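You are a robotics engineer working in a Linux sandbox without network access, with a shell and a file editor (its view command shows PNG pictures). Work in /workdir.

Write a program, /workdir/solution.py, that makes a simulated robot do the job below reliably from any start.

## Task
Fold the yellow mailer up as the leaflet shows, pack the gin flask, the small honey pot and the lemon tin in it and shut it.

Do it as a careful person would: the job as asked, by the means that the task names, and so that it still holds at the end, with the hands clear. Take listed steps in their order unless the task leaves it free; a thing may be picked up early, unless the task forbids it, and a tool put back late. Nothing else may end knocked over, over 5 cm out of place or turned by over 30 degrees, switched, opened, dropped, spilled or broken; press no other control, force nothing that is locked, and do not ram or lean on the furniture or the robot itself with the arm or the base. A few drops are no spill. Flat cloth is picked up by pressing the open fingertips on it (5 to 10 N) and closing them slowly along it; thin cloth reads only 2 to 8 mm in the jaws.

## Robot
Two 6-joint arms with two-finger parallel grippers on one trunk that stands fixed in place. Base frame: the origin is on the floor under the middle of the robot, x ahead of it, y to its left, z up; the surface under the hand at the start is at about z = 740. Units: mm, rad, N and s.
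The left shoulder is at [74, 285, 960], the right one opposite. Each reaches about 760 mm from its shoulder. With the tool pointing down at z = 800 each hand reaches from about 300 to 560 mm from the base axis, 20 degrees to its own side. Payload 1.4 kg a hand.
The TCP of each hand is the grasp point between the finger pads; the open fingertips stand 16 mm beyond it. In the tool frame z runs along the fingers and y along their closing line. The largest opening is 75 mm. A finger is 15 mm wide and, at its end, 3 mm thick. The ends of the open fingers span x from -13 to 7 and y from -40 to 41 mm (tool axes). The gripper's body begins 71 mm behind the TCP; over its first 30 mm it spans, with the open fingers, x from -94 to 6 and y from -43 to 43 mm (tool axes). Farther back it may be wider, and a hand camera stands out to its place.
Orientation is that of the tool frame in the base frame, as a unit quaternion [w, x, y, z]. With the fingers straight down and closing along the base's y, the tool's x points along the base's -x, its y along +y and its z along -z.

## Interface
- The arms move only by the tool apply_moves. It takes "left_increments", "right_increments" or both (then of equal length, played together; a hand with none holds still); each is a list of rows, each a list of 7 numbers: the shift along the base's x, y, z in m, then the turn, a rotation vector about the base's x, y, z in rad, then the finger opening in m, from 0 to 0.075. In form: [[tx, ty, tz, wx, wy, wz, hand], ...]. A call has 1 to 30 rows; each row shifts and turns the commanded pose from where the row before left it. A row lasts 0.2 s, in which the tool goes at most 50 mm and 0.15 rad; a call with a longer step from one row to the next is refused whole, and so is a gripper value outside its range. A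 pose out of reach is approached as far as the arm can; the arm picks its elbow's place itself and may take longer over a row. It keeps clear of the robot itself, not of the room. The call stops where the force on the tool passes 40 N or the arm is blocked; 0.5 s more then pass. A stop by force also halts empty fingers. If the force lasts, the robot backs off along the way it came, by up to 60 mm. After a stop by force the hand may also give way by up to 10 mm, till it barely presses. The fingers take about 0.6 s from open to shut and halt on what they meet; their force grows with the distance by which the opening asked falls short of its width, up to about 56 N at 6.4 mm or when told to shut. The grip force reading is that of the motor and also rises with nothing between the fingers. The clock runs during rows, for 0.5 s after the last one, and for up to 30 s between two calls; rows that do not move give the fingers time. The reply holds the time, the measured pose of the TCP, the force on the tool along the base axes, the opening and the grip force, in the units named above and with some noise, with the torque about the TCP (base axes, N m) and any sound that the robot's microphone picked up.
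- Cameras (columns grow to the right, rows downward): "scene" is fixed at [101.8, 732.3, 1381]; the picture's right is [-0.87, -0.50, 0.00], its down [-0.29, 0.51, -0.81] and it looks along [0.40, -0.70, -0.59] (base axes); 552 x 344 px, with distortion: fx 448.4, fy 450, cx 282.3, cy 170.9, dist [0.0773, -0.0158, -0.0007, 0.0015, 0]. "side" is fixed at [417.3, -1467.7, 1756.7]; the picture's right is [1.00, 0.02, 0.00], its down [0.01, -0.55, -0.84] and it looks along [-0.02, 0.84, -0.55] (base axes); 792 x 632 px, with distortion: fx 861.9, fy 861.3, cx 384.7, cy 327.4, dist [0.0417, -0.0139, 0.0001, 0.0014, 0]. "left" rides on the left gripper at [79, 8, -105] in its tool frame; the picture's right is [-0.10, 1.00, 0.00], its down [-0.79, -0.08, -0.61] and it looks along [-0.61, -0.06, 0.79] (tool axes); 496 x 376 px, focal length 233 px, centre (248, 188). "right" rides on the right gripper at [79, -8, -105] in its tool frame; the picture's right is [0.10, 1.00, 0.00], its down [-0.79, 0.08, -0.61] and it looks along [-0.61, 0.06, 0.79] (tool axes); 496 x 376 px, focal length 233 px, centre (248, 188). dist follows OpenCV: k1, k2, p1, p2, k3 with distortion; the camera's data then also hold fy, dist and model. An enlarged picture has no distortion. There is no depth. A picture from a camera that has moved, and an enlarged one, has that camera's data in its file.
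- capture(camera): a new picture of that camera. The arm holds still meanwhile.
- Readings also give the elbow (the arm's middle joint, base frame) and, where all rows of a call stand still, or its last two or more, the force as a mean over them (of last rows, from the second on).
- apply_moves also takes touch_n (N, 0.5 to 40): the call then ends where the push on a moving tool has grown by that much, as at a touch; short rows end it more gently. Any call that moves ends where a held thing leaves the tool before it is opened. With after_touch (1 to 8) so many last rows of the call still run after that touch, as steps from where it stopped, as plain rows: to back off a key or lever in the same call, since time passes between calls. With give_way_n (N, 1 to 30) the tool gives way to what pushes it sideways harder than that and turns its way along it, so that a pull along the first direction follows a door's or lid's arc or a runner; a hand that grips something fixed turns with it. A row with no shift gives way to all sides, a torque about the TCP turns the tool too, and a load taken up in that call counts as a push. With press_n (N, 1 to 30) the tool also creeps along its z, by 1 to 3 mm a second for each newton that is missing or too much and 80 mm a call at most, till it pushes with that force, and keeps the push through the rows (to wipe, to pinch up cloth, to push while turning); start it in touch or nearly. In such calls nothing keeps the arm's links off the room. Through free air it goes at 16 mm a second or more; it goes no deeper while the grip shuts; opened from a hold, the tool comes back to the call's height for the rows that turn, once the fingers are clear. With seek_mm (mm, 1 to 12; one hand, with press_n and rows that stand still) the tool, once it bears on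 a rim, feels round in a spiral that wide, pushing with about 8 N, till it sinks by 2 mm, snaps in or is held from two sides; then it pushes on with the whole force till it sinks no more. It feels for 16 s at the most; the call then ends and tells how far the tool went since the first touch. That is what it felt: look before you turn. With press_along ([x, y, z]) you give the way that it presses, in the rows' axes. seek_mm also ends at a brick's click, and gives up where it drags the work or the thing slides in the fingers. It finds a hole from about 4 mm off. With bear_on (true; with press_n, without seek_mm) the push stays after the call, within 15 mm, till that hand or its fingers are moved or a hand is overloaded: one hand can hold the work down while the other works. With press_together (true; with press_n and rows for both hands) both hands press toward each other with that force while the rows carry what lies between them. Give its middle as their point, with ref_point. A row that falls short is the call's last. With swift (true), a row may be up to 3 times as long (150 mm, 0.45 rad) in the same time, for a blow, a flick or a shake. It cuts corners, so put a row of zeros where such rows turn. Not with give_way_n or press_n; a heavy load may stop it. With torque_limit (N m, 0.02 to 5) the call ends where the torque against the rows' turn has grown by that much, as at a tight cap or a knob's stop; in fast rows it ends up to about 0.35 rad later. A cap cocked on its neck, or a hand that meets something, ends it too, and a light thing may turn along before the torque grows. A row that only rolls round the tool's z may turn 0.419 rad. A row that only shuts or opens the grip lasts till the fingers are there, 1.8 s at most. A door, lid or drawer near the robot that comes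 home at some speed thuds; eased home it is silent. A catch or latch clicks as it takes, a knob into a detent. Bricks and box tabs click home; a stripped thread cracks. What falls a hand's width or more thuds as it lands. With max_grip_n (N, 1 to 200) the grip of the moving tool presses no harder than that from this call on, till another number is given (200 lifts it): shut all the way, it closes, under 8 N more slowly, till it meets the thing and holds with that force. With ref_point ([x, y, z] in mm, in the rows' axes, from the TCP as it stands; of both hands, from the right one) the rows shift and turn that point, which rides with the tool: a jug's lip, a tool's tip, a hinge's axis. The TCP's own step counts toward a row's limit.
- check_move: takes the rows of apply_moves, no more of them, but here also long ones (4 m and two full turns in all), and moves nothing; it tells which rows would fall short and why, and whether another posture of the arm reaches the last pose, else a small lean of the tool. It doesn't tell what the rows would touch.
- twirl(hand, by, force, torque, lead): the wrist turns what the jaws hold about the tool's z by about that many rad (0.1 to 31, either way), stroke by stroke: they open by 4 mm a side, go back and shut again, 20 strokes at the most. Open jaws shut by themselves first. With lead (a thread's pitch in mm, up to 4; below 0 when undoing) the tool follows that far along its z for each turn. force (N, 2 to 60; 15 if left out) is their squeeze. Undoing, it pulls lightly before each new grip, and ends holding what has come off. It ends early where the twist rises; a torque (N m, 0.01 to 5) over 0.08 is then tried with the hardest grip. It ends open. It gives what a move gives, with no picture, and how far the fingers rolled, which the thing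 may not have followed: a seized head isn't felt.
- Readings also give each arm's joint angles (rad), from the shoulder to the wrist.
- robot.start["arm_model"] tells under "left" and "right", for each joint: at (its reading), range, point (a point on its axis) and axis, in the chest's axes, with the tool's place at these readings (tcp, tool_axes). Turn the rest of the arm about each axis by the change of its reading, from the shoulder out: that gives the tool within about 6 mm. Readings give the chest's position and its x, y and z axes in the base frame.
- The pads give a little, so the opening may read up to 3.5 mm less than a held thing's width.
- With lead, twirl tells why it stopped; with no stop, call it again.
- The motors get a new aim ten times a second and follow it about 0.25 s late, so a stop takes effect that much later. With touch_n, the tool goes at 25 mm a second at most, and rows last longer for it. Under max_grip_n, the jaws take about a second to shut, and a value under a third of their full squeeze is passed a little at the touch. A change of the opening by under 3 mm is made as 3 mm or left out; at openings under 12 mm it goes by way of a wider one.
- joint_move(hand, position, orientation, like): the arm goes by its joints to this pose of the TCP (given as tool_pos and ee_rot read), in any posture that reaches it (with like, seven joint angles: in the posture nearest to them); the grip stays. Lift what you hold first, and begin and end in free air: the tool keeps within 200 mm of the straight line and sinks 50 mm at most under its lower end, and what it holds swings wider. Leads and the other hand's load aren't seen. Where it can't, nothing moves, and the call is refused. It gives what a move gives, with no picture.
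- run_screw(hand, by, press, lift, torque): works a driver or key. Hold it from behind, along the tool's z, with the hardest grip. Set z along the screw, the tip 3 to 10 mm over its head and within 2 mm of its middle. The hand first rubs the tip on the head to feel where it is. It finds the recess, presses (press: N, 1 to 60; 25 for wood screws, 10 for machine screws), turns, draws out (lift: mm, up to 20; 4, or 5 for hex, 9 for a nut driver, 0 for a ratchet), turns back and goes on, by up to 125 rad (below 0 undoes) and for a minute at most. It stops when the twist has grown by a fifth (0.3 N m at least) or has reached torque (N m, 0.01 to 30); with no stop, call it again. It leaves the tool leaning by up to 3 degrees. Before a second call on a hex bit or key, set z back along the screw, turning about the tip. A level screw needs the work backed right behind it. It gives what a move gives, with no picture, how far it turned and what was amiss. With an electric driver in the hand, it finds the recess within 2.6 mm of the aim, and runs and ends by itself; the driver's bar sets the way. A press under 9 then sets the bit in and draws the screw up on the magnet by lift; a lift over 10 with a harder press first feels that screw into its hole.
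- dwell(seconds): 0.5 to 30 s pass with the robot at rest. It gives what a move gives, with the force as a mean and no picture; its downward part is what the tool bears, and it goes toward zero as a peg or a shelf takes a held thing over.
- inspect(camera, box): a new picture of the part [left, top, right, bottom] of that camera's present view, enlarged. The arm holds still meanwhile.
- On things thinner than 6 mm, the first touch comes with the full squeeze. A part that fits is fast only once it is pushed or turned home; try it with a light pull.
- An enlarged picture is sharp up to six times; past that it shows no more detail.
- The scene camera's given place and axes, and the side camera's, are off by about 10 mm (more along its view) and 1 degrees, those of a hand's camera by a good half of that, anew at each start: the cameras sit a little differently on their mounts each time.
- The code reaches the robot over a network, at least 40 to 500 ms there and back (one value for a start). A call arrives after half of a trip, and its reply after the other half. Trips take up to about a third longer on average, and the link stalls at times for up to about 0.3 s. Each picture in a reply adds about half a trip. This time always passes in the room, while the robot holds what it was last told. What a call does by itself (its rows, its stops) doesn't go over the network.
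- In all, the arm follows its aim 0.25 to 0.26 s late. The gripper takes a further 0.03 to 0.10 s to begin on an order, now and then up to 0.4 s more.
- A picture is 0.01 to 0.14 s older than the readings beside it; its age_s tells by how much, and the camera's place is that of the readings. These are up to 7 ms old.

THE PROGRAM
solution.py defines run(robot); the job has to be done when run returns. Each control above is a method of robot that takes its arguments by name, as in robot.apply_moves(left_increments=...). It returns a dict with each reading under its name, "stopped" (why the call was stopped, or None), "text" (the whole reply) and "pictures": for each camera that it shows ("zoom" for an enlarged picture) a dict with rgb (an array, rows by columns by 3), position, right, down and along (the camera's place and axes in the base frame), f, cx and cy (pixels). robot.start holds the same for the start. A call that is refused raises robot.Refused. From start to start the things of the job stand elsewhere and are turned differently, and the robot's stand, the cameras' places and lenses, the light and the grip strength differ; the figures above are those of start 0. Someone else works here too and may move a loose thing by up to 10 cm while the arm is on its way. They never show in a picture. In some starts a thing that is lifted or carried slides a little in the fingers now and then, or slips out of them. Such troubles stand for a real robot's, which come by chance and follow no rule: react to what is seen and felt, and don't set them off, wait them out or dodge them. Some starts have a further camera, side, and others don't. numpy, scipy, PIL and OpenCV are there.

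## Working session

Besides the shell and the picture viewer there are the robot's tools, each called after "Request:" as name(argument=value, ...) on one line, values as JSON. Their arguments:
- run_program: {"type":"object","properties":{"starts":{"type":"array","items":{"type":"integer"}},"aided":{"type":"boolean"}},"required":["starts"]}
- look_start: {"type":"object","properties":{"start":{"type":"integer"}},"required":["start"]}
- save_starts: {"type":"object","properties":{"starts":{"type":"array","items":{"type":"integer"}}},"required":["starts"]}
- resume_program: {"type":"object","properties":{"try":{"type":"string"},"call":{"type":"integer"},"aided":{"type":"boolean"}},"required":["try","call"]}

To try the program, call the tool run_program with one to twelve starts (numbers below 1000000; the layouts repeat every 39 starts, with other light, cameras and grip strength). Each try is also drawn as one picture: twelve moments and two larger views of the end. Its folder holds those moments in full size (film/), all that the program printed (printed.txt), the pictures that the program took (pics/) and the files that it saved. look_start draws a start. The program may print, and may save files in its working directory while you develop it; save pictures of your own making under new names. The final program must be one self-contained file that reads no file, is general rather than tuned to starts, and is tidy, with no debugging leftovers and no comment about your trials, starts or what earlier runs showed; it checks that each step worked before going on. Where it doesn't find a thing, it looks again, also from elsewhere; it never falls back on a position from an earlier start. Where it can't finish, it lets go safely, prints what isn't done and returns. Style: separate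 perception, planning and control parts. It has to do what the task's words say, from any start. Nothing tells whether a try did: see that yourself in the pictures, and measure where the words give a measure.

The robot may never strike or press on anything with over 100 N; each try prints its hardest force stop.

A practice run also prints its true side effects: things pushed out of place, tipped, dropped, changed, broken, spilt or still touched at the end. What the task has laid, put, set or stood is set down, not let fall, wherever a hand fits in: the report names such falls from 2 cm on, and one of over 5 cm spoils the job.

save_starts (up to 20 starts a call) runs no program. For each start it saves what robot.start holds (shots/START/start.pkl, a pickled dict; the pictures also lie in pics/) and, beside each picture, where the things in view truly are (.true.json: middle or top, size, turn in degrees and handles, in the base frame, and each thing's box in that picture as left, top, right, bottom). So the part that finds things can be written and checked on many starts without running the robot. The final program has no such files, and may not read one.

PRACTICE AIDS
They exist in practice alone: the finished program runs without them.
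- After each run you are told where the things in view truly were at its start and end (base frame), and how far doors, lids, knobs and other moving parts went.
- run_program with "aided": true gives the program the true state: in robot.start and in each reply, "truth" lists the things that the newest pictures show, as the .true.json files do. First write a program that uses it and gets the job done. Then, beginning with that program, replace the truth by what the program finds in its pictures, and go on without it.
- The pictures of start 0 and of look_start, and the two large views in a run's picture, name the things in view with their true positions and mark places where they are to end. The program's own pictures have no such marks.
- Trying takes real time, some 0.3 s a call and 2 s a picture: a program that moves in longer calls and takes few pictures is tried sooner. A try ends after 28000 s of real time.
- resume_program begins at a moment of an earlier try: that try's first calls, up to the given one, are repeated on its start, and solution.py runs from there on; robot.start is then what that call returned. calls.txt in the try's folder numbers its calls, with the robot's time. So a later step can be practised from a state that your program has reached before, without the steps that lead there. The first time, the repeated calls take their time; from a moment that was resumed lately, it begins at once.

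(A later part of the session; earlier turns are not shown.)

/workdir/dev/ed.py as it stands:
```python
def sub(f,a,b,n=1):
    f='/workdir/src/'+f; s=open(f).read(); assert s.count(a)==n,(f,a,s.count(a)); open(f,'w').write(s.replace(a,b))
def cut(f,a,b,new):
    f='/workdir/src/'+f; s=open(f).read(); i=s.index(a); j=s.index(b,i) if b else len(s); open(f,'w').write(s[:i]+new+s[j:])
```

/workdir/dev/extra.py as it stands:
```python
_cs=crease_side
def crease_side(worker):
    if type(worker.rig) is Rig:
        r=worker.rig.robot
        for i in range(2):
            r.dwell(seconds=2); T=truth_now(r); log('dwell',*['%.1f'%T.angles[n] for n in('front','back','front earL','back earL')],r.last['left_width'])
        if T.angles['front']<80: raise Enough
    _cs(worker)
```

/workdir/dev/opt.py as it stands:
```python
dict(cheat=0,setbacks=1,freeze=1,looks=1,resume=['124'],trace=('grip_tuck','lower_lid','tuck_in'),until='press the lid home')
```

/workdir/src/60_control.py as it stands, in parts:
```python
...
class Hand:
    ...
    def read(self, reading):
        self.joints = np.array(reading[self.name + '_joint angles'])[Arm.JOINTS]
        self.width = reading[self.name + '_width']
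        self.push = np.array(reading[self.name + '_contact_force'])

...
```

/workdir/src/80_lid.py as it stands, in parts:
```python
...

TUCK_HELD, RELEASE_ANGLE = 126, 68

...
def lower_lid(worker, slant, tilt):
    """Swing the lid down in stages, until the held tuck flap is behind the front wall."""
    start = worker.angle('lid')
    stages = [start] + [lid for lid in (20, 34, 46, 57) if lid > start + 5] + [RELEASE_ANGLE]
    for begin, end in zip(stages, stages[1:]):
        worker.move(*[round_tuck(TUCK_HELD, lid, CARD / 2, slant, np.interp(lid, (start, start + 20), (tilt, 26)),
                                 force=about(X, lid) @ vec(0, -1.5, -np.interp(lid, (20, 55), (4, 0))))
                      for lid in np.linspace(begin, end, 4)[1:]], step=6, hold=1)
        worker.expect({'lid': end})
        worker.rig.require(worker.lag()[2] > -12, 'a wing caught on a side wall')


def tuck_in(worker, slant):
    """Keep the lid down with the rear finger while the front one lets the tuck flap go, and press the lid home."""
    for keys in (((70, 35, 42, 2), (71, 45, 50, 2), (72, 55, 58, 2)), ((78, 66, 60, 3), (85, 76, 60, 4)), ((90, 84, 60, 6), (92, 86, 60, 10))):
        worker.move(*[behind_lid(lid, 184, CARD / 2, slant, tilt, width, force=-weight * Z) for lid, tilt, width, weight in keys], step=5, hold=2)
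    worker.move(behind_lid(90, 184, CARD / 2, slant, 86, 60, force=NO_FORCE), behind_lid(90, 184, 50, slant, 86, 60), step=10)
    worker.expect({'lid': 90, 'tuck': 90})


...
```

```bash
cd /workdir; cat src/90_job.py; cat dev/hooks.py
```

```text
# ======================================================================================
# The job
# ======================================================================================

MOST_STEPS, MOST_SETBACKS, MOST_REPEATS = 70, 10, 14


@dataclass
class Work:
    """A step of the job: the ways to do it, the mailer's best pose for it, and how near to that is near enough."""
    name: str
    ways: list
    pose: tuple
    slack: float = 30.
    makeshifts: object = ()
    things: tuple = ()


def first_ear_ways():
    """Every way to crease an ear, for a blank that lies askew."""
    braces = list(itertools.product((90, 45, 0, 135, -45, 180, -90, -135), (35, 15)))
    for brace, pitch, flip, wall, side, end in itertools.product(braces, (0, 15, 30), (1, -1), (-1, 1), NAMES, ENDS):
        yield partial(crease_ear, side=side, end=end, flip=flip, wall=wall, pitch=pitch, brace=brace)


def folding_work(mailer):
    """The next step toward an open tray with both sides locked, or None."""
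    angles, locked, square = mailer.angles, mailer.locked, (410, 0, -90)
    if locked:
        return Work('lock the second side', [partial(lock_second_side, side=-locked[0])], square) if len(locked) == 1 else None
    ears = [partial(crease_ear, side=end, end=end, flip=1, wall=wall, pitch=pitch)
            for pitch in (0, 15) for end in ENDS for wall in (-1, 1)
            if angles[f'{WALLS[wall]} ear{ENDS[end]}'] < 72 and abs(angles[WALLS[wall]]) < 12]
    flaps = [partial(crease_flap, side=end, pitch=pitch) for pitch in (0, 15) for end in ENDS
             if sum(angles[name + ENDS[end]] for name in ('outer', 'top', 'inner')) < 10]
    if len(ears) == 8:
        return Work('crease the first ear', ears, square, makeshifts=first_ear_ways())
    if ears or flaps:
        return Work('crease the ears and flaps', ears + flaps, square, 60)
    if angles['front'] < 33:
        return Work('crease the front wall', [partial(crease_front_wall, side=side, strokes=strokes)
                                              for strokes in FRONT_STROKES for side in (LEFT, RIGHT)], square)
    begun = [end for end, mark in ENDS.items() if angles['outer' + mark] > 25]
    return Work('lock the first side', [partial(lock_first_side, side=side, strokes=strokes, slant=slant)
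                                        for slant in (25, 42) for strokes in BACK_STROKES for side in begun or NAMES], square)


def packing_work(rig):
    """The next step toward having all things in the tray, or None."""
    world = rig.world
    if 'flask' in world.packed and world.packed['flask'][1] < 15:
        return Work('make room before the flask', [partial(make_room, side=side, pitch=pitch)
                                                   for pitch in (10, 20, 0) for side in NAMES], (395, 0, -45), 300)
    for name in world.unpacked():
        rig.require(name in world.things, f'the {name} was not found')
        side, flask = RIGHT if world.things[name].y < 0 else LEFT, name == 'flask'
        grips = handy_grips(rig, side, name, PACKING_PITCHES[name])
        if not grips:
            return Work(f'fetch the {name}', [plan_parking(rig, name, Rehearsal(rig).swept())], world.mailer.pose, things=SIZES)
        ways = [partial(pack_flask, side=side, grip=grip) if flask else partial(pack_round, side=side, name=name, grip=grip)
                for grip in grips]
        return Work(f'pack the {name}', ways, (395, 0, -90 - side * (45 if flask else 30)), 150, things=[name])
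    return None


def shutting_work(mailer):
    """The next step toward a shut lid, or None."""
    angles, square = mailer.angles, (402, 0, -90)
    wings = {end: angles['wing' + mark] for end, mark in ENDS.items()}
    if angles['lid'] > 62 and angles['tuck'] > 78:
        return Work('press the lid home', [partial(press_lid, side=side) for side in NAMES], square, 300) if angles['lid'] < 87 else None
    if angles['lid'] < 25:
        if min(wings.values()) < 25:
            return Work('crease the wings', [partial(twist_wings)], square)
        if angles['tuck'] < 30:
            return Work('crease the tuck flap', [partial(twist_tuck, side=side) for side in NAMES], square)
        if min(wings.values()) < 72:
            return Work('fold a wing in', [partial(fold_wing, side=end) for end in ENDS if wings[end] < 72], square)
    return Work('shut the lid', [partial(shut_lid, side=side, slant=slant, tilt=tilt)
                                 for tilt in (14, 7) for slant in (32, 42) for side in NAMES], square)


def next_work(rig):
    return folding_work(rig.world.mailer) or packing_work(rig) or shutting_work(rig.world.mailer)


def handles(mailer):
    """The ways to take hold of the mailer and slide it, the plainest first."""
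    sides = [(side, end) for end in ENDS for side in (end, -end)]
    sides.sort(key=lambda pair: -pair[0] * pair[1] * sin(-mailer.yaw))
    if mailer.locked:
        return [partial(slide_by_side, side=side, end=end, pitch=pitch)
                for pitch in (46, 35, 20) for side, end in sides if end in mailer.locked]
    ears = [(side, end, wall) for wall in sorted(WALLS, key=lambda wall: mailer.angles[WALLS[wall]] > 12)
            for side, end in sides if mailer.angles[f'{WALLS[wall]} ear{ENDS[end]}'] > 72]
    return [partial(slide_by_ear, side=side, end=end, flip=flip, wall=wall * flip, pitch=pitch)
            for flip in (1, -1) for pitch in (10, 30, -10) for side, end, wall in ears]


def signature(way):
    return way.func, *(value for value in way.keywords.values() if isinstance(value, (int, str)))


def first_feasible(rig, ways, pose=None, things=()):
    """The first way that passes its rehearsal; ways that were tried again and again come last."""
    ways = sorted(filter(None, ways), key=lambda way: rig.tries[signature(way)] // 2)
    return next((way for way in ways if Rehearsal(rig, pose, things).passes(way)), None)


def plan_slide(rig, target):
    """A slide that takes the mailer to the target, or at least a good part of the way."""
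    paths = list(itertools.islice(slides(rig.world, target), 4))
    cuts = [poses[:int(np.ceil(share * len(poses)))] for share in (1, 0.7, 0.45, 0.25) for poses in paths]
    return first_feasible(rig, (partial(handle, poses=poses) for poses in cuts for handle in handles(rig.world.mailer)
                                if pose_gap(rig.world.mailer.pose, poses[-1]) > 8))


def plan_work(rig, work):
    """The work itself if it can be done where the mailer lies, or else a slide to where it can."""
    world, wanted, dead_ends = rig.world, vec(*work.pose), 0
    here = first_feasible(rig, work.ways, things=work.things)
    for target in itertools.islice(poses_near(world, wanted), 60 * bool(handles(world.mailer))):
        if dead_ends > 2 or here and pose_gap(world.mailer.pose, wanted) < pose_gap(target, wanted) + work.slack:
            break
        if first_feasible(rig, work.ways, target, work.things):
            slide = plan_slide(rig, target)
            if slide:
                return slide
            dead_ends += 1
    skill = here or first_feasible(rig, work.makeshifts)
    rig.require(skill, f'no way was found to {work.name}', Infeasible)
    return skill


def handy_grips(rig, side, name, pitches):
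    """The grips with which a hand can take a thing where it is."""
    return [grip for grip in grips_of(name, side, pitches)
            if Rehearsal(rig, things=SIZES).passes(partial(pick, side=side, name=name, yaw=grip[0], pitch=grip[1]))]


def plan_parking(rig, name, swept):
    """A way to set a thing down clear of the swept spheres, where it is easy to take again."""
    world, thing = rig.world, rig.world.things[name]
    for side in sorted(NAMES, key=lambda side: side * thing.y):
        grips = handy_grips(rig, side, name, (10, 0, 25, 40, 50))
        for spot in itertools.islice(parking_places(world, thing, swept, vec(410, 0)), 40 * bool(grips)):
            for grip, heading in itertools.product(grips[:3], side * vec(15, 50, -20)):
                flask = name == 'flask'
                target = Thing(name, *spot[:2], heading - grip[0] * flask)
                way = partial(park, side=side, name=name, grip=grip, target=target, yaw=grip[0] if flask else heading)
                handy = grasp_of(target, way.keywords['yaw'], 5).after(rig.hands[side].goal)
                if ARMS[side].solve(handy.place, handy.turn)[1] > 0.15 and Rehearsal(rig, things=SIZES).passes(way):
                    return way
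    return None


def plan(rig, work):
    """The next skill to run: first of all, whatever stands in the way of the work is set aside."""
    skill = plan_work(rig, work)
    subjects = work.things if skill in work.ways else ()
    rehearsal = Rehearsal(rig, things=subjects)
    rehearsal.passes(skill)
    swept = rehearsal.swept()
    blocking = [name for name, thing in rig.world.things.items() if name not in subjects and room_for(thing, swept) < 8]
    return next(filter(None, (plan_parking(rig, name, swept) for name in blocking)), skill)


def let_go(rig):
    """Put back what is held; open both hands where they are, without pushing, and draw them back."""
    for side, hand in rig.hands.items():
        with contextlib.suppress(Setback):
            hand.rebase(hand.goal.width)
            rig.move({side: Goal()})
            if hand.load and hand.width > hand.load.thing.size[1] - 8:
                put_back(rig, side)
    for side, hand in rig.hands.items():
        with contextlib.suppress(Setback):
            hand.load = None
            rig.move({side: Goal(width=min(OPEN, hand.width + 14))}, hold=3, max_grip_n=200)
            if hand.goal.place[2] < TABLE + 240:
                rig.move({side: hand.goal.back(50)}, step=12)


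def left_undone(world):
    """In words, what is still to do."""
    mailer = world.mailer
    parts = ['folding the mailer up'] * (not mailer or len(mailer.locked) < 2)
    parts += [f'packing the {name}' for name in world.unpacked()]
    return parts + ['shutting the lid'] * bool(parts or shutting_work(mailer))


def run(robot):
    rig, setbacks, surveyed, repeats = Rig(robot), 0, False, collections.Counter()
    for _ in range(MOST_STEPS):
        doing, skill = 'look round', None
        try:
            (take_stock if surveyed else survey)(rig)
            surveyed, work = True, next_work(rig)
            if work is None or setbacks >= MOST_SETBACKS:
                break
            doing = work.name
            repeats[doing] += 1
            if repeats[doing] > MOST_REPEATS:
                break
            skill = plan(rig, work)
            rig.tries[signature(skill)] += skill in work.ways
            skill(rig)
        except Setback as setback:
            print(f'Setback while trying to {doing}: {setback}.')
            setbacks += 1
            if skill and skill not in work.ways:
                rig.tries[signature(skill)] += 1
            let_go(rig)
            if setbacks > MOST_SETBACKS:
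                break
    undone = left_undone(rig.world)
    print('Not done: ' + ', '.join(undone) + '.' if undone else 'The mailer is folded, packed and shut.')
exec(open('/workdir/dev/truth.py').read())
LOG=[None]; DATA={'views':[],'moves':[],'fits':[]}; DEV={'tf':None}
OPT=eval(open('/workdir/dev/opt.py').read())
def log(*a):
    if LOG[0] is None: LOG[0]=open('log.txt','w')
    print_(*a,file=LOG[0],flush=True)
import builtins; print_=builtins.print
def print(*a): log('PRINT',*a)
class Spy:
    def __init__(s,r): s.r=r; s.start=r.start; s.Refused=r.Refused; s.last=r.start; s.n=0; s.truth={}; s.fresh={}; s.note(r.start)
    def note(s,r): s.fresh={t['name']:t for t in r.get('truth',[])}; s.truth.update(s.fresh)
    def __getattr__(s,k):
        def f(**kw):
            s.n+=1; r=getattr(s.r,k)(**kw); s.last=r; s.note(r)
            if r.get('stopped') or 'short by' in r['text']: log(s.n,'STOP',(r['stopped'] or '')[8:75],[l[l.rfind('('):] for l in r['text'].split('\n') if 'short by' in l][:1],caller()); DATA['moves'].append((r['text'],r['left_joint angles'],r['right_joint angles'],r['left_width'],r['right_width']))
            for l in r['text'].split('\n'):
                if l.startswith('heard'): log(s.n,l)
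            return r
        return f
def caller():
    return '<'.join(f'{f.name}:{f.lineno}' for f in traceback.extract_stack()[::-1] if f.name in globals() and f.name not in('caller','run','view','look','log','together','play','_run') and f.name[0]!='<')[:70]
def ab(n): return {'front ear':'fe','back ear':'be','outer':'o','top':'t','inner':'i','wing':'w'}.get(n[:-1],n[:-1])+n[-1]
def truth_now(spy):
    T=spy.truth
    if 'yellow mailer' not in T or DEV['tf'] is None: return None
    M=true_mailer(T); F=spy.fresh; num=0j
    for n,t in F.items():
        if n in SHORT and PANELS[SHORT[n]][0]=='base': num+=complex(t['pivot'][0]-M.x,t['pivot'][1]-M.y)*complex(*PANELS[SHORT[n]][1][:2]).conjugate()
    if abs(num): M.yaw+=0.5*wrap(np.degrees(np.angle(num))-M.yaw)
    p=DEV['tf'](M.centre); return M.at(p[0],p[1],M.yaw+DEV['dy'])
def compare(rig,tol=5):
    T=truth_now(rig.robot); M=rig.world.mailer
    if T is None: return ''
    fresh={SHORT[n] for n in rig.robot.fresh if n in SHORT}
    return 'err%s '%np.r_[T.local(M.centre)[:2],wrap(M.yaw-T.yaw)]+' '.join(f'{ab(n)}={M.angles[n]:.0f}/{T.angles[n]:.0f}' for n in CREASES if n in fresh and abs(M.angles[n]-T.angles[n])>tol)
def state(rig,names=None):
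    T=truth_now(rig.robot)
    if T is None: T=rig.world.mailer
    return ' '.join(f'{ab(n)}={a:.0f}' for n,a in T.angles.items() if (abs(a)>2.5 if names is None else ab(n) in names))
def cheat(rig):
    T=truth_now(rig.robot)
    if T is not None and OPT.get('cheat'):
        rig.world.mailer.angles.update({SHORT[n]:t['now'] for n,t in rig.robot.fresh.items() if n in SHORT})
        if OPT['cheat']>1: rig.world.mailer=rig.world.mailer.at(*T.pose)
_view=Rig.view
def view(s,side,picture=None):
    picture=picture or s.robot.capture(camera=NAMES[side])['pictures'][NAMES[side]]
    v=_view(s,side,picture); T=truth_now(s.robot); M=s.world.mailer
    pic={k:(cv2.imencode('.png',a)[1] if k=='rgb' else a) for k,a in picture.items()}
    DATA['views'].append(dict(side=side,pic=pic,width=v.width,slack=s.hands[side].slack.copy(),other=v.obstacles,T=T and (*T.pose,T.angles),M=M and (*M.pose,dict(M.angles)),
        things={n:(t.x,t.y,t.yaw,t.floor) for n,t in s.world.things.items()},tt={n:(*DEV['tf'](s.robot.truth[t]['centre']),s.robot.truth[t]['yaw']+90+DEV['dy'],s.robot.truth[t].get('tilt')) for n,t in TN.items() if T and t in s.robot.truth},
        cal=s.hands[side].calibration.value.copy(),n=s.robot.n,who=caller())); return v
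Rig.view=view
_Fit=Fit.__init__
def fit_init(s,*a,**k): _Fit(s,*a,**k); DEV['fit']=s
Fit.__init__=fit_init
_look=Rig.look
def look(s,side,unsure,shift=3.,free=False):
    before=s.world.mailer; tip=s.hands[side].tip()
    try: _look(s,side,unsure,shift,free)
    finally:
        f=DEV['fit']; log(f"  {s.robot.n} v{len(DATA['views'])-1} look {caller().split('<')[0].split(':')[0][:10]} {NAMES[side][0]} q{f.quality:.2f}/{f.expected} d{np.r_[before.local(f.mailer.centre)[:2],wrap(f.mailer.yaw-before.yaw)]} tip{(s.hands[side].tip()-tip)@before.turn}",compare(s)) if OPT.get('looks',1) or f.quality<.6 else 0; cheat(s)
Rig.look=look
_play=Rig.play
def play(s,plans,goals,hold,free,options):
    _play(s,plans,goals,hold,free,options); st=[f for f in traceback.extract_stack()[::-1] if f.name in globals() and f.name not in('play','together')]
    DATA.setdefault('cmd',[]).extend((s.robot.n,k,free,h.command.copy(),h.joints.copy(),h.push,s.robot.last[h.name+'_wrist_torque'],h.goal.force,h.goal.place-h.tip(),st[0].name) for k,h in s.hands.items() if k in plans)
    if any(f.name==OPT.get('stop') for f in st): raise Enough
    if (st[0].name in OPT.get('trace',())) and not free:
        M=s.world.mailer; T=truth_now(s.robot) or M; old=DEV.setdefault('ang',{}); ch={n:a for n,a in T.angles.items() if abs(a-old.get(n,0))>=1.5}; old.update(ch)
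        box=np.r_[M.local(T.centre)[:2],wrap(T.yaw-M.yaw)]; mv=norm(box-old.get('box',0))>2
        if mv: old['box']=box
        I=lambda v:','.join('%.0f'%a for a in v)
        log('  .',s.robot.n,st[0].name[:8],*[f"{NAMES[k][0]} {I(M.local(s.hands[k].tip()))} lag {I((s.hands[k].goal.place-s.hands[k].tip())@M.turn)} w{s.hands[k].width:.1f}" for k in plans],'box '+I(box) if mv else '',*[f'{ab(n)}={a:.0f}' for n,a in ch.items()])
        if OPT.get('shot')==s.robot.n: pass
Rig.play=play
_calibrate=calibrate
def calibrate(m,views):
    m=_calibrate(m,views); spy=DEV['spy']
    if m and 'yellow mailer' in spy.truth:
        T=true_mailer(spy.truth,True); DEV['frame']=(m.centre,T.centre,m.yaw-T.yaw); frame()
    return m
def frame():
    a,b,dy=DEV['frame']; DEV['dy']=dy; DEV['tf']=lambda p:a+about(Z,dy)@(vec(*p)-b)
def describe(k): return k.func.__name__+' '+' '.join(f'{a[0]}={np.round(b[-1]) if a=="poses" else np.round([b.x,b.y]) if a=="target" else np.round(b) if isinstance(b,(tuple,float)) else b}' for a,b in k.keywords.items())
def save(rig):
    w=rig.world; d=dict(mailer=(*w.mailer.pose,w.mailer.angles,w.mailer.locked),things=[vars(t) for t in w.things.values()],fixtures=[vars(b) for b in w.fixtures],counter=w.counter,done=w.packed,frame=DEV.get('frame'),truth=rig.robot.truth,
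        hands={s:({k:v for k,v in vars(h).items() if k not in('arm','calibration','goal')},vars(h.goal),(h.calibration.value,h.calibration.information)) for s,h in rig.hands.items()},base=DEV.get('base',0))
    pickle.dump(d,open(f's{rig.robot.n}.pkl','wb')); DATA['world']=d
def restore(rig,f):
    d=pickle.load(open(f,'rb')); rig.world=World(Mailer(*d['mailer']),{t['name']:Thing(**t) for t in d['things']},[Block(**b) for b in d['fixtures']],d['counter'],d['done'])
    if len(d['mailer'])==4: rig.world.mailer.locked=tuple(e for e,m in ENDS.items() if d['mailer'][3]['top'+m]+d['mailer'][3]['inner'+m]>160)
    for s,(a,g,c) in d['hands'].items(): h=rig.hands[s]; vars(h).update(a); h.goal=Goal(**g); h.calibration.value,h.calibration.information=c
    rig.robot.truth={**d['truth'],**rig.robot.truth}
    if d['frame']: DEV['frame']=d['frame']; frame()
class Enough(BaseException): pass
_plan=plan
def plan(rig,work):
    save(rig); t=time.process_time()
    if work.name==OPT.get('until') or DEV.get('setbacks',0)>=OPT.get('setbacks',99): raise Enough
    k=_plan(rig,work); log(f'{rig.robot.n} DO',describe(k),'%.1fs'%(time.process_time()-t)); return k
_survey=survey
def survey(rig):
    if rig.robot.start['clock']>5:
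        import glob
        def off(f):
            try: d=pickle.load(open(f,'rb'))
            except Exception: return 9
            return sum(norm(d['hands'][k][0]['joints']-rig.hands[k].joints) for k in NAMES)
        f=min([f for r in OPT['resume'] for f in glob.glob(f'/workdir/runs/{r}*/s*.pkl')],key=off); log('RESUME',f,'%.4f'%off(f))
        restore(rig,f); rig.robot.n=int(f.split('/s')[-1][:-4])
    else:
        _survey(rig); w=rig.world; log(rig.robot.n,'SURVEY',w.mailer.pose,vec(*w.counter),[(b.centre-b.turn@b.half)[:2] for b in w.fixtures[1:]],things(rig))
def things(rig):
    T=rig.robot.truth
    return ' '.join(f"{n}:{t.foot[:2].round()}"+(f"e{norm((t.foot-DEV['tf'](T[TN[n]]['centre']))[:2]):.0f}" if DEV['tf'] and TN[n] in T else '') for n,t in rig.world.things.items())
def inbox(rig):
    T=truth_now(rig.robot); U=rig.robot.truth
    return ' '.join(f"{n}{T.local(DEV['tf'](U[TN[n]]['centre'])).round()}"+(f"y{wrap(U[TN[n]]['yaw']+90+DEV['dy']-T.yaw):.0f}" if n=='flask' else '')+('' if TN[n] in rig.robot.fresh else '?') for n in rig.world.packed) if T else ''
_take_stock=take_stock
def take_stock(rig):
    _take_stock(rig); f=DEV['fit']; log(f" {rig.robot.n} v{len(DATA['views'])-1} STOCK q{f.quality:.2f}",rig.world.mailer.pose.round(),compare(rig),'|',state(rig,None if len(rig.world.mailer.locked)<2 else ('lid','tuck','wR','wL')),inbox(rig)); cheat(rig)
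_let_go=let_go
def let_go(rig):
    DEV['setbacks']=DEV.get('setbacks',0)+1; log('   at',[f'{f.name}:{f.lineno}' for f in traceback.extract_tb(sys.exc_info()[2])][1:5],state(rig))
    if DEV['setbacks']>=OPT.get('setbacks',99) and OPT.get('freeze'): raise Enough
    _let_go(rig)
if OPT.get("extra"): exec(open("/workdir/dev/extra.py").read())
_run=run
def run(robot):
    t=time.process_time(); spy=DEV['spy']=Spy(robot)
    try: _run(spy)
    except Enough: pass
    except Exception: log(traceback.format_exc()[-1500:])
    log('END calls',spy.n,'cpu %.0f'%(time.process_time()-t),'clock',spy.last.get('clock')); pickle.dump(DATA,open('data.pkl','wb'))
```

```bash
cd /workdir; grep -n "^def \|^class " src/50_plan.py; sed -n '/^def on_wing/,/^def grasp_of/p' src/50_plan.py | head -120
```

```text
7:class World:
28:def clearance(centres, radii, blocks):
40:def arm_gap(a, b):
47:def body_gap(arm, q):
55:def counter_gap(centres):
60:class Router:
136:def viewpoints(arm, target, turns, distances):
143:def attitudes(side, yaw, pitch):
154:def pose_gap(a, b):
159:def pose_line(a, b):
165:def placed(points, poses):
170:def pose_room(world, poses):
178:def poses_near(world, wanted):
187:def slides(world, target):
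202:def grasp_of(thing, yaw, pitch):
209:def grips_of(name, side, pitches):
214:class Load:
230:def room_for(thing, swept):
235:def parking_places(world, thing, swept, busy):
252:class Goal:
287:def resting(side):
291:def facing(yaw=0, pitch=0, roll=0):
296:def leaning(pitch, roll):
300:def on_panel(name, angles, point, along, camera, **rest):
306:def outside_of(name, angles, point, gap=CARD / 2):
312:def round_crease(crease, y, angle, radius, inward=0., onward=0., gap=0., **rest):
318:def on_ear(wall, rise, fold, pitch, along=26, up=24):
324:def on_front_wall(rise, slant, width=None):
329:def on_inner_wall(outer, top, inner, radius, gap=CARD / 2):
333:def outer_tip_at(place, roll, width, **rest):
338:def astride_wall(outer, inner, **rest):
345:def on_wing(fold, lid=0, twist=None, at=(100, 176), slant=62, **rest):
354:def round_flap(fold):
359:def round_wing(fold, lid, behind, **rest):
366:def on_tuck(fold, lid, twist=None, **rest):
375:def behind_lid(lid, along, gap, slant, tilt, width, **rest):
382:def round_tuck(fold, lid, behind, slant, tilt, **rest):
389:def on_lid(lid, gap=CARD / 2, weight=0., x=30):
def on_wing(fold, lid=0, twist=None, at=(100, 176), slant=62, **rest):
    """A pinch on a wing, from above and outside; twist is the fold that the hand is turned for, if another."""
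    def pinch(angle):
        return on_panel('wingR', {'back': 90, 'lid': lid, 'wingR': angle}, (*at, 0),
                        (-sin(slant), -cos(slant)), (cos(slant), -sin(slant)), **rest)

    return replace(pinch(fold), turn=pinch(fold if twist is None else twist).turn)


def round_flap(fold):
    """A fingertip's place on the outer face of a flap of the lid: beyond its crease, and ahead of the lid."""
    return max(-28, 34 * cos(fold) + CARD / 2 * sin(fold)), 34 * sin(fold) - CARD / 2 * cos(fold) + 3 * max(0, -cos(fold))


def round_wing(fold, lid, behind, **rest):
    """One fingertip on the outer face of a folding wing, and the other so far behind the lid."""
    beyond, ahead = round_flap(fold)
    return on_panel('lid', {'back': 90, 'lid': lid}, (82 + beyond, 172, (ahead - behind) / 2),
                    (-sin(66), -cos(66)), (cos(66), -sin(66)), width=ahead + behind, **rest)


def on_tuck(fold, lid, twist=None, **rest):
    """A pinch on the tuck flap, as on_wing."""
    def pinch(angle):
        return on_panel('tuck', {'back': 90, 'lid': lid, 'tuck': angle}, (38, 248, 0),
                        (-cos(70), -sin(70)), (sin(70), -cos(70)), **rest)

    return replace(pinch(fold), turn=pinch(fold if twist is None else twist).turn)


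def behind_lid(lid, along, gap, slant, tilt, width, **rest):
    """The rear fingertip just off the lid's outer face; the fingers slant toward its middle and tilt away from its plane."""
    angles = {'back': 90, 'lid': lid}
    attitude = about(X, lid + 90 - tilt) @ axes(vec(-sin(slant), -cos(slant), 0), vec(cos(slant), -sin(slant), 0))
    return Goal(outside_of('lid', angles, (0, along), gap)[0], attitude, width, at=(5, -width / 2, 0), **rest)


def round_tuck(fold, lid, behind, slant, tilt, **rest):
    """One fingertip on the outer face of the folding tuck flap, and the other so far behind the lid."""
    beyond, ahead = round_flap(fold)
    width = (ahead + behind) / cos(tilt)
    return behind_lid(lid, 216.7 + beyond - width * sin(tilt), behind, slant, tilt, width, **rest)


def on_lid(lid, gap=CARD / 2, weight=0., x=30):
    """Shut fingers on the lid near its front edge, bearing down on it."""
    place, _ = outside_of('lid', {'back': 90, 'lid': lid}, (x, 192), gap + 3 * cos(lid))
    return Goal(place, facing(90, 35), 0, -weight * Z, 4 * X)
```

```bash
cd /workdir; cat src/60_control.py
```

```text
# ======================================================================================
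# Control
# ======================================================================================

class Hand:
    """The state of one arm's control. Its soft joints are led by their friction and the wanted push."""
    STIFFNESS = vec(80, 80, 80, 12, 10, 10) * 1000
    FRICTION = vec(5, 11, 9, 7.5, 7, 5.5) / 1000

    def __init__(self, side, reading):
        self.arm, self.name = ARMS[side], NAMES[side]
        self.calibration = Calibration(self.arm)
        self.lag, self.bias, self.load = self.FRICTION.copy(), np.zeros(6), None
        self.read(reading)
        self.reset(self.width)

    def read(self, reading):
        self.joints = np.array(reading[self.name + '_joint angles'])[Arm.JOINTS]
        self.width = reading[self.name + '_width']
        self.push = np.array(reading[self.name + '_contact_force'])

    def true_joints(self):
        return self.joints + self.calibration.offsets(self.joints) - Calibration.PLAY * self.slack

    def reset(self, width):
        """Take up the arm where it is, as the robot does after a stop."""
        self.command, self.slack, self.bias = self.joints.copy(), np.zeros(6), np.zeros(6)
        self.doubt = 0.6
        self.rebase(width)

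    def rebase(self, width):
        self.q = self.true_joints()
        self.goal = Goal(*self.arm.pose(self.q), width, NO_FORCE)

    def tip(self, at=NO_FORCE):
        place, turn = self.pose()
        return place + turn @ at

    def pose(self):
        return self.arm.pose(self.true_joints())

    def opening(self, width):
        """How far the fingers stand apart when told this width."""
        return np.maximum(width, self.load.thing.size[1] if self.load else 0)

    def spheres(self, q, width):
        return self.arm.spheres(q, self.opening(width))

    def give(self, direction, at):
        """How many mm the hand gives way per newton along a direction."""
        levers = self.arm.levers(self.q, self.goal.place + self.goal.turn @ at)
        return ((levers @ direction) ** 2 / self.STIFFNESS).sum()

    def commands(self, path, forces):
        """Joint commands that make the arm follow these true joint angles and push with these forces."""
        slack, slacks = self.slack, []
        for step in np.diff(np.vstack([self.q, path]), axis=0):
            slack = np.clip(slack + step / 0.002, -1, 1)
            slacks.append(slack)
        torque = (self.arm.levers(path) @ forces[..., None])[..., 0]
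        readings = path - self.calibration.offsets(path - self.calibration.offsets(path))
        commands = readings + (self.lag + Calibration.PLAY) * slacks + self.bias + torque / self.STIFFNESS
        return np.clip(commands, Arm.LOW + 0.015, Arm.HIGH - 0.015), slack

    def adapt(self):
        """Learn friction and sag from where a free move ended, and after a stop what the robot took for its command."""
        error = np.clip(self.command - self.joints - self.lag * self.slack - self.bias, -0.06, 0.06)
        self.command, self.doubt = self.command - self.doubt * error, self.doubt / (1 + self.doubt)
        error = np.clip(error, -0.012, 0.012)
        self.lag = np.clip(self.lag + 0.07 * error * self.slack, 0.3 * self.FRICTION, 2.2 * self.FRICTION)
        self.bias = self.bias + 0.07 * error


class Rig:
    """Moves the two hands along checked paths and takes pictures with their cameras."""
    ROOM, GAP, SPARE = -0.01, -2, 0

    def __init__(self, robot):
        self.robot, self.world, self.heard, self.hiccups = robot, World(), '', 0
        self.hands, self.tries = {side: Hand(side, robot.start) for side in NAMES}, collections.Counter()

    def hull(self, side):
        hand = self.hands[side]
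        return hand.spheres(hand.q, hand.goal.width)

    def move(self, goals, step=25, hold=0, free=False, **options):
        """Lead the hands through their waypoints, side by side; free says that nothing is touched."""
        goals = {side: way if isinstance(way, list) else [way] for side, way in goals.items()}
        last = {side: self.hands[side].goal for side in goals}
        rows = {side: [] for side in goals}
        for k in range(max(map(len, goals.values()))):
            ahead = {side: way[min(k, len(way) - 1)].after(last[side]) for side, way in goals.items()}
            twist = {side: vector_of(ahead[side].turn @ last[side].turn.T) for side in goals}
            count = max(max(norm(ahead[side].place - last[side].place) / step, norm(twist[side]) / 0.11,
                            norm(ahead[side].force - last[side].force) / 5, 1) for side in goals)
            share = np.linspace(0, 1, int(np.ceil(count)) + 1)[1:]
            for side, (a, b) in ((side, (last[side], ahead[side])) for side in goals):
                rows[side].append((a.place + share[:, None] * (b.place - a.place),
                                   spin(unit(twist[side]), share * norm(twist[side])) @ a.turn,
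                                   np.full(len(share), b.width), a.force + share[:, None] * (b.force - a.force)))
            last = ahead
        plans = {}
        for side, parts in rows.items():
            places, turns, widths, forces = (np.concatenate(part) for part in zip(*parts))
            path, room = ARMS[side].solve(places, turns)
            if room.min() < self.ROOM and room[room.argmin():].min() < room[0] - 1e-3 or room[-1] < self.ROOM:
                raise Infeasible(f'the {NAMES[side]} hand cannot reach')
            plans[side] = path, widths, forces
        self.check(plans)
        self.play(plans, last, hold, free, options)

    def check(self, plans):
        hulls = {side: self.hands[side].spheres(*plans[side][:2]) if side in plans else self.hull(side) for side in NAMES}
        gaps = {'the other arm': arm_gap(hulls[RIGHT], hulls[LEFT]) - 4}
        for side, (path, _, forces) in plans.items():
            commands = self.hands[side].commands(path, forces)[0]
            gaps[f'the robot with its {NAMES[side]} hand'] = body_gap(ARMS[side], commands) - self.SPARE
            gaps[f'the counter with its {NAMES[side]} hand'] = counter_gap(hulls[side]) - self.SPARE
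            gaps[f'a fixture with its {NAMES[side]} hand'] = clearance(hulls[side], RADII, self.world.fixtures) - 6 - self.SPARE
        for what, gap in gaps.items():
            if gap.min() < min(self.GAP, gap[0] - 1) or gap[-1] < min(self.GAP, gap[0]):
                raise Infeasible('a move would meet ' + what)

    def router(self, side, width):
        hand = self.hands[side]
        return Router(hand.arm, hand.calibration.offsets(hand.q), hand.opening(width), self.world.solids(), self.hull(-side), hand.load)

    def travel(self, side, goal):
        """Bring a hand to a pose through free air, round whatever is in the way."""
        hand = self.hands[side]
        goal = replace(goal, force=NO_FORCE).after(hand.goal)
        end, room = hand.arm.solve(goal.place, goal.turn)
        router = self.router(side, goal.width)
        self.require(room > self.ROOM, f'the {hand.name} hand cannot reach', Infeasible)
        self.require(router.gaps(end) > self.GAP - 4 and body_gap(hand.arm, end - router.offsets) > self.SPARE,
                     f'the {hand.name} hand has no room', Infeasible)
        stops = self.route(router, hand.q, end)
        if stops is None:
            raise Infeasible(f'the {hand.name} hand finds no free way')
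        path = np.vstack([router.line(a, b)[1:] for a, b in zip([hand.q] + stops, stops)])
        self.play({side: (path, np.full(len(path), goal.width), np.zeros((len(path), 3)))}, {side: goal}, 0, True, {})

    def route(self, router, start, end):
        return router.route(start, end)

    def play(self, plans, goals, hold, free, options):
        """Turn joint paths into rows and send them."""
        commands, slacks, rows = {}, {}, []
        for side, (path, widths, forces) in plans.items():
            hand = self.hands[side]
            commands[side], slacks[side] = hand.commands(path, forces)
            places, turns = hand.arm.pose(np.vstack([hand.command, commands[side]]))
            shifts = np.diff(places - TIP * turns[..., 2], axis=0) / 1000
            twists = vector_of(turns[1:] @ np.swapaxes(turns[:-1], 1, 2))
            rows.append(np.column_stack([shifts, twists, np.clip(widths, 0, OPEN) / 1000]))
        rows = np.stack(rows, 1)
        parts = np.maximum(norm(rows[..., :3]) / 0.049, norm(rows[..., 3:6]) / 0.148).max(1).astype(int) + 1
        rows[..., :6] /= parts[:, None, None]
        rows = np.concatenate([np.repeat(rows, parts, 0)] + [rows[-1:] * np.eye(7)[6]] * hold)
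        for first in range(0, len(rows), 30):
            stop = self.send({side: rows[first:first + 30, k].tolist() for k, side in enumerate(plans)}, options)
            if stop:
                return self.play(*self.remainder(stop, plans, goals, free), hold, False, options)
        self.hiccups = 0
        for side, hand in ((side, self.hands[side]) for side in plans):
            hand.command, hand.slack, hand.q, hand.goal = commands[side][-1], slacks[side], plans[side][0][-1], goals[side]
            if free:
                hand.adapt()

    def send(self, rows, options):
        """Send rows; tells what stopped them, if anything did."""
        try:
            reply = self.robot.apply_moves(**{NAMES[side] + '_increments': part for side, part in rows.items()}, **options)
        except self.robot.Refused as refusal:
            raise Setback(f'a move was refused ({refusal})') from refusal
        for hand in self.hands.values():
            hand.read(reply)
            if f'{hand.name} hand out of reach' in reply['text']:
                hand.doubt = 0.9
        self.heard += ' '.join(line for line in reply['text'].split('\n') if line.startswith('heard'))
        return reply['stopped']

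    def remainder(self, stop, plans, goals, free):
        """What is left of a move that was stopped.

        It goes on where card only snapped out of the jaws, and more gently where a wanted push came out too hard.
        """
        snapped = 'held thing' in stop and not any(hand.load for hand in self.hands.values())
        pressed = 'force' in stop and not free and any(norm(goals.get(side, hand.goal).force) > 4 for side, hand in self.hands.items())
        count, share = max(len(path) for path, _, _ in plans.values()), 0.7 if pressed else 1
        plans, goals = dict(plans), dict(goals)
        for side, hand in self.hands.items():
            q, goal = hand.q, goals.get(side, hand.goal)
            hand.reset(goal.width)
            if side not in plans:
                q, goal = (hand.q, replace(hand.goal, force=goal.force)) if pressed else (q, goal)
                plans[side] = [np.array([part] * count) for part in (q, goal.width, goal.force)]
            goals[side] = replace(goal, force=share * goal.force)
        self.hiccups += 1
        if self.hiccups > 3 - pressed or not (snapped or pressed):
            raise Setback(stop.split(' (the readings')[0])
        done = sum(norm(plans[side][0] - hand.q) for side, hand in self.hands.items()).argmin()
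        return {side: (path[done:], widths[done:], share * forces[done:]) for side, (path, widths, forces) in plans.items()}, goals

    def settle(self, side, tolerance=1.8):
        """Repeat the last free waypoint until the hand stands on it."""
        hand = self.hands[side]
        for _ in range(3):
            error = norm(hand.tip() - hand.goal.place)
            if error < tolerance:
                return
            if error > 25:
                raise Setback(f'the {hand.name} hand is held up')
            hand.q, hand.doubt = hand.true_joints(), max(hand.doubt, 0.4 * (error > 4))
            self.move({side: Goal()}, free=True)

    def view(self, side, picture=None):
        """What a hand's camera sees now."""
        hand, other = self.hands[side], self.hands[-side]
        picture = picture or self.robot.capture(camera=hand.name)['pictures'][hand.name]
        q = other.true_joints()
        joints = other.arm.chain(q)[2]
        limbs = np.vstack([np.linspace(joints[k], joints[k + 1], 7) for k in (1, 2)])
        spheres = [np.c_[other.arm.spheres(q, other.width), RADII], np.insert(limbs, 3, 45, 1)]
        if hand.load:
            spheres.append(hand.load.spheres(*hand.pose()))
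        return View(picture, hand.calibration, hand.slack, hand.width, np.vstack(spheres))

    def look(self, side, unsure, shift=3., free=False):
        """Bring what is known of the mailer up to date; unsure gives the creases that may be far off.

        A free hand that sees the mailer well refines its calibration too.
        """
        mailer, hand, view = self.world.mailer, self.hands[side], self.view(side)
        doubt = {**doubts(mailer, shift), **unsure}
        fit = Fit(mailer, doubt, [view])
        self.require(fit.quality > 0.35 or fit.expected < 25, 'the mailer is not as expected')
        if free and fit.quality > 0.7 and fit.found > 40:
            before = hand.true_joints()
            fit = Fit(mailer, doubt, [view], learn=True)
            fit.teach()
            hand.q = hand.q + hand.true_joints() - before
            hand.goal = Goal(*hand.arm.pose(hand.q)).after(hand.goal)
        self.world.mailer = fit.mailer

    def pose(self, side):
        """Where a hand truly is."""
        return self.hands[side].pose()

    def expect(self, mailer):
        self.world.mailer = mailer

    def confirm(self, condition):
        return condition

    def require(self, condition, complaint, kind=Setback):
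        if not (condition if kind is Infeasible else self.confirm(condition)):
            raise kind(complaint)

    def spot(self, side, name):
        """Look closely at a thing that a hand is about to take; tells how far it is from where it was."""
        world, view = self.world, self.view(side)
        thing, colours = world.things.pop(name), Colours(view, world)
        found = polish(thing, [colours])
        if norm(found.foot - thing.foot) > 8 or colours.match(found)[0] < 0.5:
            found = find_things(world.unpacked(), [view], world).get(name)
        self.require(found and norm(found.foot - thing.foot) < 140, f'the {name} is not where it was')
        world.things[name] = found
        return norm(found.foot - thing.foot)

    def keep_clear(self, side, goals, blocks, fingers=True):
        """Make sure that at these waypoints the arm touches none of the blocks, with its fingers or apart from them."""
        hand = self.hands[side]
        goals = [goal.after(hand.goal) for goal in goals]
        q, _ = hand.arm.solve(np.array([goal.place for goal in goals]), np.array([goal.turn for goal in goals]))
        parts = fingers | ~FINGER
        gaps = clearance(hand.spheres(q, [goal.width for goal in goals])[:, parts], RADII[parts], blocks)
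        self.require(gaps.min() > self.GAP + self.SPARE / 3, 'the hand has no room', Infeasible)


class Rehearsal(Rig):
    """Goes through a skill without moving, to learn whether it can be done and what room it takes."""

    def __init__(self, rig, pose=None, things=()):
        world = rig.world
        self.world = replace(world, mailer=world.mailer.at(*(world.mailer.pose if pose is None else pose)), packed=dict(world.packed),
                             things={name: thing for name, thing in world.things.items() if name in things})
        self.hands, self.heard, self.trace = {side: copy.copy(hand) for side, hand in rig.hands.items()}, '', []
        self.ROOM, self.SPARE = (0.035, 3) if pose is None else (0.07, 10)
        self.expect(self.world.mailer)
        for side, hand in self.hands.items() if pose is not None else ():
            hand.goal = resting(side)
            hand.q = hand.arm.solve(hand.goal.place, hand.goal.turn)[0]

    def passes(self, skill):
        try:
            skill(self)
        except Infeasible:
            return False
        return True

    def swept(self):
        """Spheres round all that came low over the counter: x, y, z, radius."""
        parts = [np.insert(part.rim(), 3, 8, 1) if isinstance(part, Mailer) else part for part in self.trace]
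        spheres = np.vstack(parts)
        return spheres[spheres[:, 2] - spheres[:, 3] < TABLE + 60]

    def route(self, router, start, end):
        return [end]

    def travel(self, side, goal):
        count = len(self.trace)
        super().travel(side, goal)
        self.trace[count] = self.trace[count][-len(RADII):]

    def play(self, plans, goals, hold, free, options):
        for side, (path, widths, _) in plans.items():
            hand = self.hands[side]
            hand.q, hand.goal = path[-1], goals[side]
            centres = hand.spheres(path, widths).reshape(-1, 3)
            self.trace.append(np.column_stack([centres, np.tile(RADII, len(path))]))

    def expect(self, mailer):
        self.world.mailer = mailer
        self.trace.append(mailer)

    def pose(self, side):
        return self.hands[side].goal.place, self.hands[side].goal.turn

    def settle(self, side, tolerance=None):
        pass

    def look(self, side, unsure, shift=None, free=None):
        pass

    def spot(self, side, name):
        return 0

    def confirm(self, condition):
        return True


class Stance:
    """One hand at one end of the mailer.

    Skills are written in the mailer's frame, for its right end. A stance mirrors them to the
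    left end, and with flip from front to back.
    """

    def __init__(self, rig, side, end=None, flip=1):
        self.rig, self.side, self.end, self.flip, self.hand = rig, side, end or side, flip, rig.hands[side]
        self.handed = vec(1, self.end * flip, 1)

    @property
    def frame(self):
        return self.rig.world.mailer.turn * [self.end, self.flip, 1]

    @property
    def now(self):
        """The hand's last waypoint."""
        goal, frame = self.hand.goal, self.frame
        return Goal((goal.place - self.rig.world.mailer.centre) @ frame, frame.T @ goal.turn * self.handed, goal.width)

    def lag(self):
        """The way from the hand to its last waypoint."""
        return (self.hand.goal.place - self.rig.pose(self.side)[0]) @ self.frame

    def outward(self, goal):
        """A waypoint of this stance in the base frame."""
        frame, centre = self.frame, self.rig.world.mailer.centre
        maps = dict(place=lambda v: centre + frame @ v, turn=lambda v: frame @ v * self.handed,
                    force=lambda v: frame @ v, at=lambda v: v * self.handed)
        return replace(goal, **{key: f(getattr(goal, key)) for key, f in maps.items() if getattr(goal, key) is not None})

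    def crease(self, name):
        if self.flip < 0:
            name = name.replace('front', 'back') if 'front' in name else name.replace('back', 'front')
        return name if name in PANELS else name + ENDS[self.end]

    def angle(self, name):
        return self.rig.world.mailer.angles[self.crease(name)]

    def expect(self, angles):
        self.rig.expect(self.rig.world.mailer.bent({self.crease(name): angle for name, angle in angles.items()}))

    def look(self, unsure=(), shift=3., free=False):
        self.rig.look(self.side, {self.crease(name): doubt for name, doubt in dict(unsure).items()}, shift, free)

    def move(self, *goals, **options):
        self.rig.move({self.side: [self.outward(goal) for goal in goals]}, **options)

    def travel(self, goal):
        self.rig.travel(self.side, self.outward(goal))

    def approach(self, aim, unsure=(), shift=3., exact=True):
        """Travel to the waypoint that aim() gives and look; if exact, stand where it then is."""
        self.travel(aim())
        self.look(unsure, shift, free=True)
        if exact:
            self.move(aim(), free=True)
            self.rig.settle(self.side)

    def pinch(self, low, high, what):
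        """Shut the fingers and make sure by their opening that they hold something."""
        self.move(Goal(width=0), hold=3, max_grip_n=200)
        self.rig.require(low < self.hand.width < high, f'the fingers missed {what}')

    def release(self, width, distance):
        self.move(Goal(width=width, force=NO_FORCE), hold=2)
        self.move(self.now.back(distance))

    def keep_clear(self, goals, panels, fingers=True):
        blocks = [block for block in self.rig.world.mailer.blocks() if block.name.startswith(panels)]
        self.rig.keep_clear(self.side, [self.outward(goal) for goal in goals], blocks, fingers)

    def follow(self, steps, force=0., most=16.):
        """Push through waypoints, each with its direction, as hard as it takes to keep up with them."""
        for goal, direction in steps:
            self.move(replace(goal, force=force * direction), step=6)
            at = NO_FORCE if goal.at is None else goal.at * self.handed
            lag = (self.outward(goal).place - self.hand.tip(at)) @ self.frame @ direction
            force = np.clip(force + 0.8 * lag / self.hand.give(self.frame @ direction, at), 0, most)
        return force


def together(rig, moves, **options):
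    """Move both hands at once; moves gives the waypoints for each stance."""
    rig.move({stance.side: [stance.outward(goal) for goal in goals] for stance, goals in moves.items()}, **options)
```

```bash
cd /workdir; cat tr.sh pr.sh; python3 - <<'E'
exec(open('/workdir/dev/ed.py').read())
sub('80_lid.py',"TUCK_HELD, RELEASE_ANGLE = 126, 68","TUCK_HELD, RELEASE_ANGLE = 122, 75")
sub('80_lid.py',"(20, 34, 46, 57)","(20, 34, 46, 56, 66)")
sub('80_lid.py',"((70, 35, 42, 2), (71, 45, 50, 2), (72, 55, 58, 2)), ((78, 66, 60, 3), (85, 76, 60, 4))","((76, 42, 35, 3), (77, 52, 44, 3.5), (78, 62, 56, 3.5)), ((82, 70, 60, 4), (86, 78, 60, 4))")
E
./build.sh; OMP_NUM_THREADS=1 timeout 500 python3 dev/sim.py q 12 2>&1 | tail -3; ls runs | tail -5
```

```text
#!/bin/bash
# ./tr.sh RUN : trace lines only
for d in runs/$1_start*; do echo "== ${d#*_}"; sed 's/front=9[01] back=9[01] //; s/[fb]e[RL]=90 //g; s/o[RL]=90 t[RL]=[78][0-9] i[RL]=[0-9]* //g; s/flask\[.*//' $d/log.txt | grep "${2:-^  \. \|STOCK\|STOP\|PRINT\|look grip}" | head -${3:-30} | cut -c1-120; done
#!/bin/bash
# ./pr.sh RUN [context] : trouble lines of each start with the lines before
for d in runs/$1_start*; do echo "== ${d#*_}"; sed 's/front=90 back=90 //; s/feR=90 beR=90 oR=90 tR=[78][0-9] iR=\(9[789]\|100\)/R/; s/feL=90 beL=90 oL=90 tL=[78][0-9] iL=\(9[789]\|100\)/L/; s/PRINT Setback while trying to/!/; s/np.float64//g' $d/log.txt | grep -B${2:-2} "^!\|STOP\|PRINT\|Traceback\|Error\|^   at\|^END" | grep -v "^--" | cut -c1-${3:-150}; done
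12 rows 5573 cpu 5 n 23 slides 4 parks 1 [402.   0. -90.] 
124_start4
124_start8
124_start9
125_start26
126_start9
```

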